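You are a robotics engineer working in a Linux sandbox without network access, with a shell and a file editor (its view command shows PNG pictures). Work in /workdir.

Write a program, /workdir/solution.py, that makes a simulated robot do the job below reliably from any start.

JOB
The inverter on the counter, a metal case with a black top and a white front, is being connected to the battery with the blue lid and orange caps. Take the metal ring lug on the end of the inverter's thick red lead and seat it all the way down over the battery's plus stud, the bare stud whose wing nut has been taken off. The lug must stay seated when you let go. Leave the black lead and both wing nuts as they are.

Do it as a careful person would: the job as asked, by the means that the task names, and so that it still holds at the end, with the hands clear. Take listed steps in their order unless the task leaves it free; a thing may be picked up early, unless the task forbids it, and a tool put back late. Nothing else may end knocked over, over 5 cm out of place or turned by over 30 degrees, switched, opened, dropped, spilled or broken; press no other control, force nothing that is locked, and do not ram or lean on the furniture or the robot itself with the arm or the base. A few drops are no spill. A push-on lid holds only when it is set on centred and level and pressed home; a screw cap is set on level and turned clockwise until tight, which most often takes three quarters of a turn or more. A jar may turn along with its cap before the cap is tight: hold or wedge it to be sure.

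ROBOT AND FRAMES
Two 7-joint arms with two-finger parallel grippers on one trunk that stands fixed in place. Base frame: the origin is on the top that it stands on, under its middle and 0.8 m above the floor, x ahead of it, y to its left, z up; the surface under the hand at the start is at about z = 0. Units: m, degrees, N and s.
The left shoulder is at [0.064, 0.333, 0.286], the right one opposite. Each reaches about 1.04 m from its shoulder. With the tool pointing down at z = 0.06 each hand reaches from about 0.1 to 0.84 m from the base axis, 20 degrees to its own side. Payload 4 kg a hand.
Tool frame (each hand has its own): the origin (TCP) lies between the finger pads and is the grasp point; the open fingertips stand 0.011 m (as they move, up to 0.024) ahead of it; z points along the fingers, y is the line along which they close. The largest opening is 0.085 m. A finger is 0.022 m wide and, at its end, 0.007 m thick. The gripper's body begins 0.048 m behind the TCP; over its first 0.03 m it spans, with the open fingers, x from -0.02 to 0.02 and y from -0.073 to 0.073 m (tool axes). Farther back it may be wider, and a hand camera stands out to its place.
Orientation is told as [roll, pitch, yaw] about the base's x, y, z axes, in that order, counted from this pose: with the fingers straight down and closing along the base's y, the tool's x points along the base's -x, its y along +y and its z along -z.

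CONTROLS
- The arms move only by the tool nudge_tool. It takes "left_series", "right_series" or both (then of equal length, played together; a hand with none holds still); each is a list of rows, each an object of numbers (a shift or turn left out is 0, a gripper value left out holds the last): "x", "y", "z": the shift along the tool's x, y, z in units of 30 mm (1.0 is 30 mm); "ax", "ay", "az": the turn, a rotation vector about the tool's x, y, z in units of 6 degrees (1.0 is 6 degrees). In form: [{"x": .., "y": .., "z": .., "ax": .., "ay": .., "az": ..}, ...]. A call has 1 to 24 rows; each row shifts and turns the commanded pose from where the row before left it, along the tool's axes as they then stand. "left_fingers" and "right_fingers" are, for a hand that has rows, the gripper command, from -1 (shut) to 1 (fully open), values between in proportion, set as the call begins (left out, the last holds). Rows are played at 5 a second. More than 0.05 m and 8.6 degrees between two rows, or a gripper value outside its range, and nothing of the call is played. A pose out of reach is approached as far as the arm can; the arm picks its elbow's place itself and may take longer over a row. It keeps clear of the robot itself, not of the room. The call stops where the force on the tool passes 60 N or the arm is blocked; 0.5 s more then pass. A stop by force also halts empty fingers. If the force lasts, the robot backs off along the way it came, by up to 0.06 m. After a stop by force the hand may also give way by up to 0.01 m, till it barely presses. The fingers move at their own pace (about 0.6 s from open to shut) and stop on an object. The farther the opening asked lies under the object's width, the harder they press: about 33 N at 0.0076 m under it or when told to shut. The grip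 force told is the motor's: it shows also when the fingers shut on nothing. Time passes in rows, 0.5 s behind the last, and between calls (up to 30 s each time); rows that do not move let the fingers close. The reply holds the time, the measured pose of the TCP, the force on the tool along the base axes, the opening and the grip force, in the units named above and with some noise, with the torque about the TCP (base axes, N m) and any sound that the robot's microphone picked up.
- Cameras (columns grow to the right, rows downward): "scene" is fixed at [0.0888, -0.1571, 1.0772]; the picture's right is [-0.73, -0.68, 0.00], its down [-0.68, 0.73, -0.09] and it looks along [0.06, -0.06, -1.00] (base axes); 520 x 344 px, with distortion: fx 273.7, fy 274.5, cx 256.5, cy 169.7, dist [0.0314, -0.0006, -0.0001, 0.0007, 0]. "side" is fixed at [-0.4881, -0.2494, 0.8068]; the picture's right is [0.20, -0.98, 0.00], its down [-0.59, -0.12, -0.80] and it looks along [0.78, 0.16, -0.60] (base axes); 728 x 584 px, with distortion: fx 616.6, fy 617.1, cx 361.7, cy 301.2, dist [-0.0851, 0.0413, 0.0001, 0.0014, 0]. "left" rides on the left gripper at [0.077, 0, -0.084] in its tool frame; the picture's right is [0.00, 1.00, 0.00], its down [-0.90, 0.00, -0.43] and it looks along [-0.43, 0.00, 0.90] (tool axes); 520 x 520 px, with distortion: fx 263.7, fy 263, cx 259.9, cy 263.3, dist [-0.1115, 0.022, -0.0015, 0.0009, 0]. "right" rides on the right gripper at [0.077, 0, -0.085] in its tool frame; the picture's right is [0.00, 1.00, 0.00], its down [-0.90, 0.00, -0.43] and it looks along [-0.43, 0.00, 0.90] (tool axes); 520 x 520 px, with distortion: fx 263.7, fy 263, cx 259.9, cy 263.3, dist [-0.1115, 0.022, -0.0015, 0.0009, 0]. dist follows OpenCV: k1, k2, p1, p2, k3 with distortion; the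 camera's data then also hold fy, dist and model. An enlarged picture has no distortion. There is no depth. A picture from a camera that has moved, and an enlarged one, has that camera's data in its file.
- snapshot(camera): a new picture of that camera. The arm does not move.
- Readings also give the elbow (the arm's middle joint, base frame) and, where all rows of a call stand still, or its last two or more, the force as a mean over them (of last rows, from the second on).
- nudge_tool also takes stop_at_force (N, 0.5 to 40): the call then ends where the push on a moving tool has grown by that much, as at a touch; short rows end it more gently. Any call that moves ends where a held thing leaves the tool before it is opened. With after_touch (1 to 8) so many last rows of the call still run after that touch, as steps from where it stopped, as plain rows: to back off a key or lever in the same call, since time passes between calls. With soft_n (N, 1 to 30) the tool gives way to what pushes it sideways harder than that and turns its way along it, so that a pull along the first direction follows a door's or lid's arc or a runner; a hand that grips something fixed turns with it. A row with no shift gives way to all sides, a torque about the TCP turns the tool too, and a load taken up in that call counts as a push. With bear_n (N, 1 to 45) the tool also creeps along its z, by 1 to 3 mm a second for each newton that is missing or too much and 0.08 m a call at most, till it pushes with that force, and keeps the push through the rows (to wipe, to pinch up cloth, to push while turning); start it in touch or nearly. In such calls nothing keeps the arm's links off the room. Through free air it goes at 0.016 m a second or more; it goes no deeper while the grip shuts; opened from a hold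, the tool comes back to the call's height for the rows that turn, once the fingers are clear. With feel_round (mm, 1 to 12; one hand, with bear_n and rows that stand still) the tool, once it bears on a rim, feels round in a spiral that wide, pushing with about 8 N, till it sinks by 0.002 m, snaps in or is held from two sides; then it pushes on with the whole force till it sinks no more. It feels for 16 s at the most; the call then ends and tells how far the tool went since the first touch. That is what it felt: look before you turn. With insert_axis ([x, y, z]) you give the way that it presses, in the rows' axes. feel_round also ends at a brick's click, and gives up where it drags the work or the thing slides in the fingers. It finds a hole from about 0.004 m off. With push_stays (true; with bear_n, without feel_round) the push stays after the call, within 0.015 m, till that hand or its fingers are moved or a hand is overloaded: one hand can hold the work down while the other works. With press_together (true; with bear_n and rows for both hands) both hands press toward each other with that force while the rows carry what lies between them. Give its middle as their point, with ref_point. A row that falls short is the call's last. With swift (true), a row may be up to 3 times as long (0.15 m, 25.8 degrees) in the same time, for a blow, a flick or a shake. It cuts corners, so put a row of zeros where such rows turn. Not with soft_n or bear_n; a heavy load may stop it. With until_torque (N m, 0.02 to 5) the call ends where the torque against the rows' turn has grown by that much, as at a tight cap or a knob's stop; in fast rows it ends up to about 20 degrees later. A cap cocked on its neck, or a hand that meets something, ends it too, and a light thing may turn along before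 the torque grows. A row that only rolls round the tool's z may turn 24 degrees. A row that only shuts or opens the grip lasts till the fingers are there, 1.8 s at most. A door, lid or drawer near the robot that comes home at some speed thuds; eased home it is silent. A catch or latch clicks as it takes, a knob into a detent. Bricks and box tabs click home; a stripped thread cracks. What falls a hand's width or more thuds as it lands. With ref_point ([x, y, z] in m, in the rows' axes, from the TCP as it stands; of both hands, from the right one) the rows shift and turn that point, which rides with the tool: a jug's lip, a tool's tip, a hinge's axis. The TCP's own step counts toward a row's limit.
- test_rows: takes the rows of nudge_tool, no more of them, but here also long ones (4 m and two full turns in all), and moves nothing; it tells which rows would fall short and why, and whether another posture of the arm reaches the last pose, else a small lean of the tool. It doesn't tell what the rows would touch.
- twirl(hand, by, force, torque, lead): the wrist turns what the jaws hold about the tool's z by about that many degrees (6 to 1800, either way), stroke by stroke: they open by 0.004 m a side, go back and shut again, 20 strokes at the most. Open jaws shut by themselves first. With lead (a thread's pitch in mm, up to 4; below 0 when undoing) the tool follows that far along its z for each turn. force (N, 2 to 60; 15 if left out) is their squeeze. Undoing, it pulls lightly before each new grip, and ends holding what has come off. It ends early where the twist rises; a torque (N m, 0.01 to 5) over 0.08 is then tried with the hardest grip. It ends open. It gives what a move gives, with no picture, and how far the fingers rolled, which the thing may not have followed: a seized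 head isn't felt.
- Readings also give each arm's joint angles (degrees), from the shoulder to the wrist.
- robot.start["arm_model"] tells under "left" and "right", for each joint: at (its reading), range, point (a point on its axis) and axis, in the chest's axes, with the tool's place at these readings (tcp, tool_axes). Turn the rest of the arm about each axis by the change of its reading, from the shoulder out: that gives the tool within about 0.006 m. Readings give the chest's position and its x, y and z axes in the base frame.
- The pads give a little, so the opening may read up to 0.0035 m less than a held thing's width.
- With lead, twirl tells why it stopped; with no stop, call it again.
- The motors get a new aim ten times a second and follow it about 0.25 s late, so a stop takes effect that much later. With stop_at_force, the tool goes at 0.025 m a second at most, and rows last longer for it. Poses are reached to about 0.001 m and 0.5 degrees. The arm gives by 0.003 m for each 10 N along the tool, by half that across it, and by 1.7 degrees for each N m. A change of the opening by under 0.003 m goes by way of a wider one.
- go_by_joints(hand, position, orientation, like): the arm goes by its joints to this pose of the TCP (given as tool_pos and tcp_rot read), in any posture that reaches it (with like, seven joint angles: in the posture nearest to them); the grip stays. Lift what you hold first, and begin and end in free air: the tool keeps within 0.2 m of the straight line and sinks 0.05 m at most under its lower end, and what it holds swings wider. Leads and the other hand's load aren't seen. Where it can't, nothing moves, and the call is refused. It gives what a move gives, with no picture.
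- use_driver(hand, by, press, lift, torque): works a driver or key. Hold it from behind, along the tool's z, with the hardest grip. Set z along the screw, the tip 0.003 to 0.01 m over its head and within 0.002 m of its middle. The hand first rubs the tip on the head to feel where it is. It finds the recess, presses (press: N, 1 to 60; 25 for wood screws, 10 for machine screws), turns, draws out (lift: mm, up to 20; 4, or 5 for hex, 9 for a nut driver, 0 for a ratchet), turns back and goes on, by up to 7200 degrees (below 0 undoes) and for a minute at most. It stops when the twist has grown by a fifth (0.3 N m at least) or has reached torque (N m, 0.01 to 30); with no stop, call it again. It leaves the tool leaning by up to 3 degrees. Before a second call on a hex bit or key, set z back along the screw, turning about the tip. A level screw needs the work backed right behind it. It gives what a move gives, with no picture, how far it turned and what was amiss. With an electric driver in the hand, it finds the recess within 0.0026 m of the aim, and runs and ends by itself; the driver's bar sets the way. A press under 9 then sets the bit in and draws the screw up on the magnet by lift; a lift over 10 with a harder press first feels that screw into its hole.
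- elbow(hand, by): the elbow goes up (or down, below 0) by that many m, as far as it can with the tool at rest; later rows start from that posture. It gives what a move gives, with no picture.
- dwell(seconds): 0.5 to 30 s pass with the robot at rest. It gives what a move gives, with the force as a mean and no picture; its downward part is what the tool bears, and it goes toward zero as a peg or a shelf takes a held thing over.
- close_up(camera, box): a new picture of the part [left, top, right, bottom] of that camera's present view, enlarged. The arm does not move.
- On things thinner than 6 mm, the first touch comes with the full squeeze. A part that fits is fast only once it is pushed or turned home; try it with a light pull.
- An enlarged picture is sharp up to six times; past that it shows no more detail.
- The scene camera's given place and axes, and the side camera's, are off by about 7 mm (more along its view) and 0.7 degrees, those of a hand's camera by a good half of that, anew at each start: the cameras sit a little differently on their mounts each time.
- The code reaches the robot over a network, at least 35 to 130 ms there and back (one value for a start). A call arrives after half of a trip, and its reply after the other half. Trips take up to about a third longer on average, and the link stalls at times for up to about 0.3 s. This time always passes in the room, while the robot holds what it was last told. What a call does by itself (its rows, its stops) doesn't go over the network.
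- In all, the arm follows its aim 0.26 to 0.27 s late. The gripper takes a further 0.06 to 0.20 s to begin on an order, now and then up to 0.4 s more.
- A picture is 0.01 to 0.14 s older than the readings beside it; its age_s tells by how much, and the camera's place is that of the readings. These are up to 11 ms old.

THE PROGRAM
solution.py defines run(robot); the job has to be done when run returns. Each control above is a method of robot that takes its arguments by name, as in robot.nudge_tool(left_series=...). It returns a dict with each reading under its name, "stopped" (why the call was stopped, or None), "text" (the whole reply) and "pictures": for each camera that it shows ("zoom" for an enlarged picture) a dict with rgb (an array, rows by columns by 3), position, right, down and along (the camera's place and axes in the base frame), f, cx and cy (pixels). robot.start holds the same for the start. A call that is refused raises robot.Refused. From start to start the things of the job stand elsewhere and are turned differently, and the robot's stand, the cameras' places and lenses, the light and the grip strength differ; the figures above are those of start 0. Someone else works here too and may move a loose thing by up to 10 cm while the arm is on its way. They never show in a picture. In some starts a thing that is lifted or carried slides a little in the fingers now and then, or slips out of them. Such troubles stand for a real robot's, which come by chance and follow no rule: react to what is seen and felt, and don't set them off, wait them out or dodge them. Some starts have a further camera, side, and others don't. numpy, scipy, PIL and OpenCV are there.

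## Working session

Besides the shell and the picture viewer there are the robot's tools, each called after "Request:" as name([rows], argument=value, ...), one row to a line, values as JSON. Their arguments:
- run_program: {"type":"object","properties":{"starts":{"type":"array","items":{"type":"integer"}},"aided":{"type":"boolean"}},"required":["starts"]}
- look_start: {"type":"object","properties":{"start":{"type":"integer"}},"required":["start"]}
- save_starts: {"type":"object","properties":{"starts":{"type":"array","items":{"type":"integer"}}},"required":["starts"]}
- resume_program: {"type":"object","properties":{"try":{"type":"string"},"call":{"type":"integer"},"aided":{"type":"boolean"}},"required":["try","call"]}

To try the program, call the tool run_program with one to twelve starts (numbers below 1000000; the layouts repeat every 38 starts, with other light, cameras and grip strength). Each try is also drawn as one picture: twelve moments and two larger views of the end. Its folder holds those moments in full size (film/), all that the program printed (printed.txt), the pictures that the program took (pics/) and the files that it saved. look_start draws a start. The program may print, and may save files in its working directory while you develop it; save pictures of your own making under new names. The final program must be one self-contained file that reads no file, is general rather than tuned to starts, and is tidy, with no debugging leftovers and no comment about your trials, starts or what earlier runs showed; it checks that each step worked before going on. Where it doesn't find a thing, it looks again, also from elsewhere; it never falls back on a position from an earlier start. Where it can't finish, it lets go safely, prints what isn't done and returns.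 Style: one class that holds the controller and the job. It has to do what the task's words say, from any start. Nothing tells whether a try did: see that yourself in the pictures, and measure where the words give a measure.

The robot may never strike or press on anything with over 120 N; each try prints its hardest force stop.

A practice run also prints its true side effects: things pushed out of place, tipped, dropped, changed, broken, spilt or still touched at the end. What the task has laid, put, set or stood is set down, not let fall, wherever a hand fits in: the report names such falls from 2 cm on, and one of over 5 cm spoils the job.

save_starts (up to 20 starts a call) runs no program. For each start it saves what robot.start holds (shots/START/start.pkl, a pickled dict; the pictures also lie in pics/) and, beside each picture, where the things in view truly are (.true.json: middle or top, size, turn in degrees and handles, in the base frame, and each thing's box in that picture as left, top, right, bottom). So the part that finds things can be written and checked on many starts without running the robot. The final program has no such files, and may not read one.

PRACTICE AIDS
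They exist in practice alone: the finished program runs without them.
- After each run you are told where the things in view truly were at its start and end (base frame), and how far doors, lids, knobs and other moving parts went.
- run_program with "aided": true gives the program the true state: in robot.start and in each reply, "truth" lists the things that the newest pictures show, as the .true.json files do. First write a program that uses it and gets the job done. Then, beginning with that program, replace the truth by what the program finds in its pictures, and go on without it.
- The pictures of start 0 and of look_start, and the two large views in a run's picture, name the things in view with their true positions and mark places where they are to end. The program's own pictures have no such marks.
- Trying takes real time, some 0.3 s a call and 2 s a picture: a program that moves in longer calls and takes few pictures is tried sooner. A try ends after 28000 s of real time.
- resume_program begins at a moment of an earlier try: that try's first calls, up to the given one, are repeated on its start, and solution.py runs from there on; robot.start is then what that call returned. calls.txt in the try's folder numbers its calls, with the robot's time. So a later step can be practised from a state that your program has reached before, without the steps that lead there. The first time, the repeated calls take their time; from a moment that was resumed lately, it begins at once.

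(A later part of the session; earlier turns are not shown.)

Request:
run_program(starts=[32,36,26,37,20], aided=true)

```text
start 32: the program ran to its end; ended at 302 s after 124 calls; force stops 0; side effects: none; picture: runs/058_start32/film.png
truly, at the start (base frame, m): shut inverter's red lug middle [0.095, 0.025, 0.005], turned -126.0 degrees; blue test battery middle [0.32, -0.29, 0.117], turned -90.0 degrees; black wing nut middle [0.37, -0.192, 0.229], turned -90.0 degrees; orange vent cap of cell 6 middle [0.278, -0.385, 0.212], turned -90.0 degrees; orange vent cap of cell 3 middle [0.362, -0.385, 0.212], turned -90.0 degrees; orange vent cap of cell 5 middle [0.278, -0.33, 0.212], turned -90.0 degrees; orange vent cap of cell 2 middle [0.362, -0.33, 0.212], turned -90.0 degrees; orange vent cap of cell 1 middle [0.362, -0.275, 0.212], turned -90.0 degrees; orange vent cap of cell 4 middle [0.278, -0.275, 0.212], turned -90.0 degrees; shut inverter's cover screw middle [0.439, 0.05, 0.146], turned -90.0 degrees; shut inverter's cover screw middle [0.21, 0.05, 0.146], turned -90.0 degrees; shut inverter fuse cap middle [0.479, 0.08, 0.083], turned -90.0 degrees; lid middle [0.68, -0.15, 0.209], turned -90.0 degrees; bottom left small parts cabinet drawer middle [0.663, -0.555, 0.349], slid to 0.0 (shut 0.0, open 0.125); shut inverter's cover middle [0.324, 0.18, 0.088], turned -90.0 degrees; shut inverter charge rate switch middle [0.171, 0.09, 0.109], turned to -11.0 degrees (shut -11.0, open 11.0)
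truly, at the end (base frame, m): shut inverter's red lug middle [0.095, 0.025, 0.005], turned -126.0 degrees; blue test battery middle [0.32, -0.29, 0.117], turned -90.0 degrees; shut inverter's cover screw middle [0.21, 0.05, 0.146], turned -90.0 degrees; shut inverter charge rate switch middle [0.171, 0.09, 0.109], turned to -11.0 degrees (shut -11.0, open 11.0); shut inverter's cover screw middle [0.439, 0.31, 0.146], turned -90.0 degrees; shut inverter power switch middle [0.171, 0.27, 0.109], turned to -11.0 degrees (shut -11.0, open 11.0); shut inverter's cover middle [0.324, 0.18, 0.088], turned -90.0 degrees; shut inverter's cover screw middle [0.21, 0.31, 0.146], turned -90.0 degrees; shut inverter's black lug middle [0.204, -0.095, 0.005], turned 180.0 degrees; shut inverter middle [0.34, 0.18, 0.076], turned -90.0 degrees; black wing nut middle [0.37, -0.192, 0.229], turned -90.0 degrees; orange vent cap of cell 4 middle [0.278, -0.275, 0.212], turned -90.0 degrees; shut inverter's cover screw middle [0.439, 0.05, 0.146], turned -90.0 degrees; shut inverter's red lead middle [0.351, 0.059, 0.009]; orange vent cap of cell 1 middle [0.362, -0.275, 0.212], turned -90.0 degrees; orange vent cap of cell 5 middle [0.278, -0.33, 0.212], turned -90.0 degrees
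truly, parts that move: bottom left small parts cabinet drawer slides from 0 (shut) to 125 (open) mm: 0 at the start, 0 to 0 on the way, 0 at the end; shut inverter charge rate switch turns from -11 (shut) to 11 (open) degrees: -11 at the start, -11 to -11 on the way, -11 at the end; shut inverter power switch turns from -11 (shut) to 11 (open) degrees: -11 at the start, -11 to -11 on the way, -11 at the end; third second small parts cabinet drawer slides from 0 (shut) to 125 (open) mm: 0 at the start, 0 to 0 on the way, 0 at the end; multimeter dial turns from 0 (shut) to 90 (open) degrees: 0 at the start, 0 to 0 on the way, 0 at the end; knee drawer slides from 0 (shut) to 360 (open) mm: 0 at the start, 0 to 0 on the way, 0 at the end
Not done: the red lug is not seated on the plus stud, as the lug is no longer where it was.

start 36: the program ran to its end; ended at 467 s after 256 calls; force stops 0; side effects: none; picture: runs/058_start36/film.png
truly, at the start (base frame, m): shut inverter's red lug middle [0.32, -0.142, 0.016], turned -125.0 degrees; blue test battery middle [0.32, -0.29, 0.117], turned -90.0 degrees; nut middle [0.619, -0.563, 0.336], turned -100.0 degrees; orange vent cap of cell 3 middle [0.362, -0.385, 0.212], turned -90.0 degrees; third left small parts cabinet drawer middle [0.663, -0.555, 0.422], slid to 0.0 (shut 0.0, open 0.125); nut middle [0.655, -0.547, 0.336], turned -85.0 degrees; orange vent cap of cell 2 middle [0.362, -0.33, 0.212], turned -90.0 degrees; second left small parts cabinet drawer middle [0.663, -0.555, 0.495], slid to 0.0 (shut 0.0, open 0.125); bottom left small parts cabinet drawer middle [0.663, -0.555, 0.349], slid to 0.0 (shut 0.0, open 0.125); orange vent cap of cell 6 middle [0.278, -0.385,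 0.212], turned -90.0 degrees; black wing nut middle [0.37, -0.192, 0.229], turned -90.0 degrees; orange vent cap of cell 5 middle [0.278, -0.33, 0.212], turned -90.0 degrees; top left small parts cabinet drawer middle [0.663, -0.555, 0.568], slid to 0.0 (shut 0.0, open 0.125); orange vent cap of cell 1 middle [0.362, -0.275, 0.212], turned -90.0 degrees; third second small parts cabinet drawer middle [0.663, -0.652, 0.422], slid to 0.0 (shut 0.0, open 0.125); nut middle [0.691, -0.563, 0.336], turned -70.0 degrees
truly, at the end (base frame, m): shut inverter's red lug middle [0.32, -0.142, 0.016], turned -125.0 degrees; blue test battery middle [0.32, -0.29, 0.117], turned -90.0 degrees; shut inverter's cover screw middle [0.439, 0.05, 0.146], turned -90.0 degrees; orange vent cap of cell 2 middle [0.362, -0.33, 0.212], turned -90.0 degrees; lid middle [0.68, -0.15, 0.209], turned -90.0 degrees; orange vent cap of cell 3 middle [0.362, -0.385, 0.212], turned -90.0 degrees; orange vent cap of cell 1 middle [0.362, -0.275, 0.212], turned -90.0 degrees; orange vent cap of cell 5 middle [0.278, -0.33, 0.212], turned -90.0 degrees; orange vent cap of cell 6 middle [0.278, -0.385, 0.212], turned -90.0 degrees; orange vent cap of cell 4 middle [0.278, -0.275, 0.212], turned -90.0 degrees; shut inverter fuse cap middle [0.479, 0.08, 0.083], turned -90.0 degrees; black wing nut middle [0.37, -0.192, 0.229], turned -90.0 degrees; battery water bottle middle [0.68, -0.15, 0.107], turned -90.0 degrees; shut inverter's red lead middle [0.497, 0.018, 0.014]; nut middle [0.668, 0.015, 0.008], turned -62.0 degrees; nut middle [0.674, -0.004, 0.008], turned -83.0 degrees
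truly, parts that move: third left small parts cabinet drawer slides from 0 (shut) to 125 (open) mm: 0 at the start, 0 to 0 on the way, 0 at the end; second left small parts cabinet drawer slides from 0 (shut) to 125 (open) mm: 0 at the start, 0 to 0 on the way, 0 at the end; bottom left small parts cabinet drawer slides from 0 (shut) to 125 (open) mm: 0 at the start, 0 to 0 on the way, 0 at the end; top left small parts cabinet drawer slides from 0 (shut) to 125 (open) mm: 0 at the start, 0 to 0 on the way, 0 at the end; third second small parts cabinet drawer slides from 0 (shut) to 125 (open) mm: 0 at the start, 0 to 0 on the way, 0 at the end; shut inverter charge rate switch turns from -11 (shut) to 11 (open) degrees: -11 at the start, -11 to -11 on the way, -11 at the end; shut inverter power switch turns from -11 (shut) to 11 (open) degrees: -11 at the start, -11 to -11 on the way, -11 at the end
Not done: the red lug is not seated on the plus stud, as the red lug was not found.

start 26: the program ran to its end; ended at 370 s after 202 calls; force stops 0; side effects: none; picture: runs/058_start26/film.png
truly, at the start (base frame, m): shut inverter's red lug middle [0.151, 0.36, 0.005], turned -63.0 degrees; blue test battery middle [0.311, 0.139, 0.117], turned -84.0 degrees; orange vent cap of cell 3 middle [0.363, 0.049, 0.212], turned -84.0 degrees; orange vent cap of cell 2 middle [0.357, 0.103, 0.212], turned -84.0 degrees; nut middle [0.619, -0.163, 0.336], turned -100.0 degrees; orange vent cap of cell 1 middle [0.351, 0.158, 0.212], turned -84.0 degrees; third left small parts cabinet drawer middle [0.663, -0.155, 0.422], slid to 0.0 (shut 0.0, open 0.125); orange vent cap of cell 6 middle [0.279, 0.04, 0.212], turned -84.0 degrees; bottom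 left small parts cabinet drawer middle [0.663, -0.155, 0.349], slid to 0.0 (shut 0.0, open 0.125); black wing nut middle [0.351, 0.241, 0.229], turned -84.0 degrees; orange vent cap of cell 5 middle [0.273, 0.095, 0.212], turned -84.0 degrees; shut inverter's cover screw middle [0.21, 0.45, 0.146], turned -90.0 degrees; shut inverter's cover screw middle [0.439, 0.45, 0.146], turned -90.0 degrees; orange vent cap of cell 4 middle [0.268, 0.149, 0.212], turned -84.0 degrees; top left small parts cabinet drawer middle [0.663, -0.155, 0.568], slid to 0.0 (shut 0.0, open 0.125); shut inverter's cover middle [0.325, 0.58, 0.088], turned -90.0 degrees
truly, at the end (base frame, m): shut inverter's red lug middle [0.148, 0.361, 0.005], turned -66.0 degrees; blue test battery middle [0.311, 0.139, 0.117], turned -84.0 degrees; shut inverter's cover screw middle [0.21, 0.45, 0.146], turned -90.0 degrees; shut inverter charge rate switch middle [0.172, 0.49, 0.109], turned to -11.0 degrees (shut -11.0, open 11.0); black wing nut middle [0.351, 0.241, 0.229], turned -84.0 degrees; orange vent cap of cell 4 middle [0.268, 0.149, 0.212], turned -84.0 degrees; shut inverter's black lug middle [0.204, 0.305, 0.005], turned 180.0 degrees; orange vent cap of cell 1 middle [0.351, 0.158, 0.212], turned -84.0 degrees; orange vent cap of cell 5 middle [0.273, 0.095, 0.212], turned -84.0 degrees; shut inverter's cover middle [0.325, 0.58, 0.088], turned -90.0 degrees; shut inverter's cover screw middle [0.439, 0.45, 0.146], turned -90.0 degrees; orange vent cap of cell 2 middle [0.357, 0.103, 0.212], turned -84.0 degrees; shut inverter middle [0.34, 0.58, 0.076], turned -90.0 degrees; shut inverter's red lead middle [0.357, 0.453, 0.009]; shut inverter power switch middle [0.172, 0.67,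 0.109], turned to -11.0 degrees (shut -11.0, open 11.0); orange vent cap of cell 6 middle [0.279, 0.04, 0.212], turned -84.0 degrees
truly, parts that move: third left small parts cabinet drawer slides from 0 (shut) to 125 (open) mm: 0 at the start, 0 to 0 on the way, 0 at the end; bottom left small parts cabinet drawer slides from 0 (shut) to 125 (open) mm: 0 at the start, 0 to 0 on the way, 0 at the end; top left small parts cabinet drawer slides from 0 (shut) to 125 (open) mm: 0 at the start, 0 to 0 on the way, 0 at the end; third second small parts cabinet drawer slides from 0 (shut) to 125 (open) mm: 0 at the start, 0 to 0 on the way, 0 at the end; bottom second small parts cabinet drawer slides from 0 (shut) to 125 (open) mm: 0 at the start, 0 to 0 on the way, 0 at the end; top third small parts cabinet drawer slides from 0 (shut) to 125 (open) mm: 0 at the start, 0 to 0 on the way, 0 at the end; top second small parts cabinet drawer slides from 0 (shut) to 125 (open) mm: 0 at the start, 0 to 0 on the way, 0 at the end; bottom right small parts cabinet drawer slides from 0 (shut) to 125 (open) mm: 0 at the start, 0 to 0 on the way, 0 at the end
Not done: the red lug is not seated on the plus stud, as the fingers did not close on the lug's sleeve.

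start 37: the program ran to its end; ended at 625 s after 283 calls; force stops 0; side effects: none; picture: runs/058_start37/film.png
truly, at the start (base frame, m): shut inverter's red lug middle [0.202, -0.139, 0.005], turned 61.0 degrees; blue test battery middle [0.32, -0.29, 0.117], turned -90.0 degrees; orange vent cap of cell 5 middle [0.278, -0.33, 0.212], turned -90.0 degrees; orange vent cap of cell 6 middle [0.278, -0.385, 0.212], turned -90.0 degrees; orange vent cap of cell 2 middle [0.362, -0.33, 0.212], turned -90.0 degrees; orange vent cap of cell 3 middle [0.362, -0.385, 0.212], turned -90.0 degrees; orange vent cap of cell 4 middle [0.278, -0.275, 0.212], turned -90.0 degrees; orange vent cap of cell 1 middle [0.362, -0.275, 0.212], turned -90.0 degrees; black wing nut middle [0.37, -0.192, 0.229], turned -90.0 degrees; shut inverter's cover screw middle [0.439, 0.05, 0.146], turned -90.0 degrees; shut inverter's cover screw middle [0.21, 0.05, 0.146], turned -90.0 degrees; nut middle [0.619, -0.563, 0.336], turned -100.0 degrees; shut inverter's cover middle [0.324, 0.18, 0.088], turned -90.0 degrees; shut inverter fuse cap middle [0.479, 0.08, 0.083], turned -90.0 degrees; measuring jug middle [0.51, -0.33, 0.073], turned -90.0 degrees; lid middle [0.68, -0.15, 0.209], turned -90.0 degrees
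truly, at the end (base frame, m): shut inverter's red lug middle [0.285, -0.203, 0.221], turned 145.0 degrees; blue test battery middle [0.32, -0.29, 0.117], turned -90.0 degrees; orange vent cap of cell 4 middle [0.278, -0.275, 0.212], turned -90.0 degrees; black wing nut middle [0.37, -0.192, 0.229], turned -90.0 degrees; orange vent cap of cell 1 middle [0.362, -0.275, 0.212], turned -90.0 degrees; orange vent cap of cell 5 middle [0.278, -0.33, 0.212], turned -90.0 degrees; orange vent cap of cell 2 middle [0.362, -0.33, 0.212], turned -90.0 degrees; orange vent cap of cell 6 middle [0.278, -0.385, 0.212], turned -90.0 degrees; orange vent cap of cell 3 middle [0.362, -0.385, 0.212], turned -90.0 degrees; shut inverter's red lead middle [0.41, -0.029, 0.107]; shut inverter's cover screw middle [0.209, 0.05, 0.146], turned -90.0 degrees; shut inverter's cover screw middle [0.439, 0.31, 0.146], turned -90.0 degrees; shut inverter's black lug middle [0.203, -0.092, 0.005], turned 178.0 degrees; shut inverter's cover screw middle [0.439, 0.05, 0.146], turned -90.0 degrees; red wing nut middle [0.15, -0.3, 0.01], turned -180.0 degrees; shut inverter's cover middle [0.324, 0.18, 0.088], turned -90.0 degrees
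truly, parts that move: shut inverter power switch turns from -11 (shut) to 11 (open) degrees: -11 at the start, -11 to -11 on the way, -11 at the end; third left small parts cabinet drawer slides from 0 (shut) to 125 (open) mm: 0 at the start, 0 to 0 on the way, 0 at the end; second left small parts cabinet drawer slides from 0 (shut) to 125 (open) mm: 0 at the start, 0 to 0 on the way, 0 at the end; shut inverter charge rate switch turns from -11 (shut) to 11 (open) degrees: -11 at the start, -11 to -11 on the way, -11 at the end; bottom left small parts cabinet drawer slides from 0 (shut) to 125 (open) mm: 0 at the start, 0 to 0 on the way, 0 at the end; knee drawer slides from 0 (shut) to 360 (open) mm: 0 at the start, 0 to 0 on the way, 0 at the end
Done: the red lug is seated on the plus stud.

start 20: the program ran to its end; ended at 912 s after 426 calls; force stops 0; side effects: none; picture: runs/058_start20/film.png
truly, at the start (base frame, m): shut inverter's red lug middle [0.121, -0.049, 0.008], turned 57.0 degrees; blue test battery middle [0.32, -0.29, 0.117], turned -90.0 degrees; orange vent cap of cell 3 middle [0.362, -0.385, 0.212], turned -90.0 degrees; orange vent cap of cell 6 middle [0.278, -0.385, 0.212], turned -90.0 degrees; orange vent cap of cell 2 middle [0.362, -0.33, 0.212], turned -90.0 degrees; orange vent cap of cell 5 middle [0.278, -0.33, 0.212], turned -90.0 degrees; shut inverter's cover screw middle [0.439, 0.05, 0.146], turned -90.0 degrees; black wing nut middle [0.37, -0.192, 0.229], turned -90.0 degrees; orange vent cap of cell 1 middle [0.362, -0.275, 0.212], turned -90.0 degrees; nut middle [0.619, -0.563, 0.336], turned -100.0 degrees; orange vent cap of cell 4 middle [0.278, -0.275, 0.212], turned -90.0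 degrees; third left small parts cabinet drawer middle [0.663, -0.555, 0.422], slid to 0.0 (shut 0.0, open 0.125); nut middle [0.655, -0.547, 0.336], turned -85.0 degrees; second left small parts cabinet drawer middle [0.663, -0.555, 0.495], slid to 0.0 (shut 0.0, open 0.125); bottom left small parts cabinet drawer middle [0.663, -0.555, 0.349], slid to 0.0 (shut 0.0, open 0.125); lid middle [0.68, -0.15, 0.209], turned -90.0 degrees
truly, at the end (base frame, m): shut inverter's red lug middle [0.284, -0.18, 0.221], turned -139.0 degrees; blue test battery middle [0.32, -0.29, 0.117], turned -90.0 degrees; orange vent cap of cell 4 middle [0.278, -0.275, 0.212], turned -90.0 degrees; black wing nut middle [0.37, -0.192, 0.229], turned -90.0 degrees; orange vent cap of cell 1 middle [0.362, -0.275, 0.212], turned -90.0 degrees; orange vent cap of cell 5 middle [0.278, -0.33, 0.212], turned -90.0 degrees; orange vent cap of cell 2 middle [0.362, -0.33, 0.212], turned -90.0 degrees; orange vent cap of cell 6 middle [0.278, -0.385, 0.212], turned -90.0 degrees; orange vent cap of cell 3 middle [0.362, -0.385, 0.212], turned -90.0 degrees; shut inverter's cover screw middle [0.209, 0.05, 0.146], turned -90.0 degrees; shut inverter's red lead middle [0.379, -0.006, 0.072]; shut inverter's black lug middle [0.204, -0.095, 0.005], turned 180.0 degrees; shut inverter's cover screw middle [0.438, 0.049, 0.146], turned -90.0 degrees; red wing nut middle [0.15, -0.3, 0.01], turned 180.0 degrees; shut inverter charge rate switch middle [0.171, 0.09, 0.109], turned to -11.0 degrees (shut -11.0, open 11.0); measuring jug middle [0.51, -0.33, 0.073], turned -90.0 degrees
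truly, parts that move: third left small parts cabinet drawer slides from 0 (shut) to 125 (open) mm: 0 at the start, 0 to 0 on the way, 0 at the end; second left small parts cabinet drawer slides from 0 (shut) to 125 (open) mm: 0 at the start, 0 to 0 on the way, 0 at the end; bottom left small parts cabinet drawer slides from 0 (shut) to 125 (open) mm: 0 at the start, 0 to 0 on the way, 0 at the end; shut inverter power switch turns from -11 (shut) to 11 (open) degrees: -11 at the start, -11 to -11 on the way, -11 at the end; shut inverter charge rate switch turns from -11 (shut) to 11 (open) degrees: -11 at the start, -11 to -11 on the way, -11 at the end; knee drawer slides from 0 (shut) to 360 (open) mm: 0 at the start, 0 to 0 on the way, 0 at the end
Done: the red lug is seated on the plus stud.
```

```bash
cd /workdir; python3 dev/an.py 058 | cut -c1-1800
```

```text
058_start20 l0.8/e4 l0.73/e0 PLAN l c3.6 N sk40.0 p-6 r0 t104 l0.85/e2 L0.0/-4 g0.0108/42.1 h0.84/e1.1/t7 F[1.1, 2.0, -2.9] h0.75/e0.3/t8 d-11 h0.55/e0.5/t11 p(3,0)0.7 h0.55/e0.4/t12 p(9,0)-0.3 h0.56/e1.2/t12 p(-3,0)-0.1 @201 o0.43 snap P3.3 pop thud o0.26 P0.7 o0.26 159:SETBACK the ring does not stay down on the post l0.78/e4 l0.55/e4 PLAN l c2.2 N sk25.0 p-6 r0 t118 l0.78/e1 L0.0/-6 g0.0105/42.7 h0.78/e1.3/t6 F[1.7, 0.3, -2.5] h0.83/e0.7/t9 d-11 h0.53/e3.3/t11 p(3,0)1.5 h0.53/e2.8/t20 p(9,0)2.4 h0.53/e3.0/t8 p(-3,0)0.6 @216 o0.41 snap P3.1 pop o0.56 snap P3.0 pop o0.56 snap P3.2 pop thud o0.26 P0.2 o0.26 324:SETBACK the ring does not stay down on the post l0.76/e6 l0.58/e6 PLAN l c1.8 N sk10.0 p-15 r0 t107 l0.74/e3 L0.0/-7 g0.0108/43.0 h0.83/e1.0/t3 F[0.4, 0.5, -2.2] h0.77/e1.0/t9 d-11 h0.61/e0.4/t10 snap p(3,0)-1.6 pop @201 h0.59/e1.1/t2 p(3,0)-1.5 h0.54/e1.3/t11 p(9,0)0.8 h0.51/e0.7/t8 snap p(-3,0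)-0.1 @221HOLD o0.59 426:END snapped True ([0.284, -0.18, 0.221], -139.0, 0)
058_start26 l0.87/e8 l0.86/e2 x PLAN r c14.3 F sk40.0 p-33 r3 t-96 l0.82/e1 L0.0/-2 g0.0145/25.9 76:stop the held thing left the tool; the comman 76:SETBACK the lug slipped out of the fingers l0.85/e5 l0.86/e2 x PLAN r c16.9 F sk55.0 p-36 r-3 t-110 l0.83/e1 L0.0/-4 g0.0156/22.5 133:SETBACK the fingers did not close on the lug's sleeve l0.88/e7 l0.85/e2 x PLAN r c17.1 F sk55.0 p-36 r-3 t-109 l0.82/e1 L0.0/-5 g0.0159/25.9 199:SETBACK the fingers did not close on the lug's sleeve 202:END snapped False ([0.148, 0.361, 0.005], -66.0, 0)
058_start32 l0.52/e3 l0.63/e1 PLAN l c4.2 N sk-10.0 p-9 r3 t5 l0.18/e6 50:SETBACK the lug is no longer where it was l0.51/e5 l0.54/e8 PLAN l c2.6 N sk-10.0 p-6 r3 t6 l0.16/e10 80:SETBACK the lug is no longer where it was l0.51/e4 l0.83/e4 PLAN r c4.2 N sk-5.0 p-6 r3 t-15 l0.17/e5 122:SETBACK the lug is no longer where it was 124:END snapped False ([0.095, 0.025, 0.005], -126.0, 0)
058_start36 l0.25/e42 l0.22/e235 l0.25/e190 l0.24/e69 l0.11/e179 l0.23/e138 l0.27/e257 l0.17/e254 l0.23/e137 93:SETBACK the red lug was not found l0.25/e42 l0.21/e235 l0.25/e189 l0.23/e70 l0.11/e180 l0.28/e258 l0.19/e254 l0.25/e124 173:SETBACK the red lug was not found l0.25/e42 l0.22/e235 l0.25/e190 l0.23/e70 l0.11/e181 l0.29/e258 l0.23/e292 l0.23/e138 l0.27/e240 256:SETBACK the red lug was not found 256:END snapped False ([0.32, -0.142, 0.016], -125.0, 5)
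058_start37 l0.81/e8 l0.71/e2 PLAN l c7.5 N sk55.0 p18 r0 t84 l0.84/e2 L0.0/-6 g0.0108/24.7 h0.73/e1.4/t3 F[0.7, -1.2, -0.3] h0.78/e1.8/t1 d-11 h0.54/e1.6/t2 snap p(3,0)-3.4 pop @201 h0.57/e0.7/t3 p(3,0)-4.1 h0.6/e1.5/t4 p(9,0)-5.1 h0.53/e0.6/t10 p(-3,0)-2.4 @221 o0.37 snap P4.3 pop thud o0.26 P0.6 o0.26 161:SETBACK the ring does not stay down on the post l0.69/e7 l0.68/e2 PLAN r c1.5 N sk15.0 p15 r0 t102 l0.73/e1 L0.0/0 g0.0103/24.5 h0.77/e1.4/t1 F[-0.5, -0.9, -1.0] h0.81/e1.2/t3 d-11 h0.58/e1.4/t3 snap p(3,0)-1.8 pop @186 h0.6/e1.4/t0 p(3,0)-2.5 h0.64/e0.8/t5 p(9,0)-3.0 h0.56/e1.8/t7 p(-3,0)-0.3 @166 h0.59/e1.6/t0 p(3,0)-1.7 h0.56/e1.5/t6 p(9,0)-5.2 h0.51/e0.7/t7 p(-3,0)0.5 @146 snap o0.59 283:END snapped True ([0.285, -0.203, 0.221], 145.0, 0)
```

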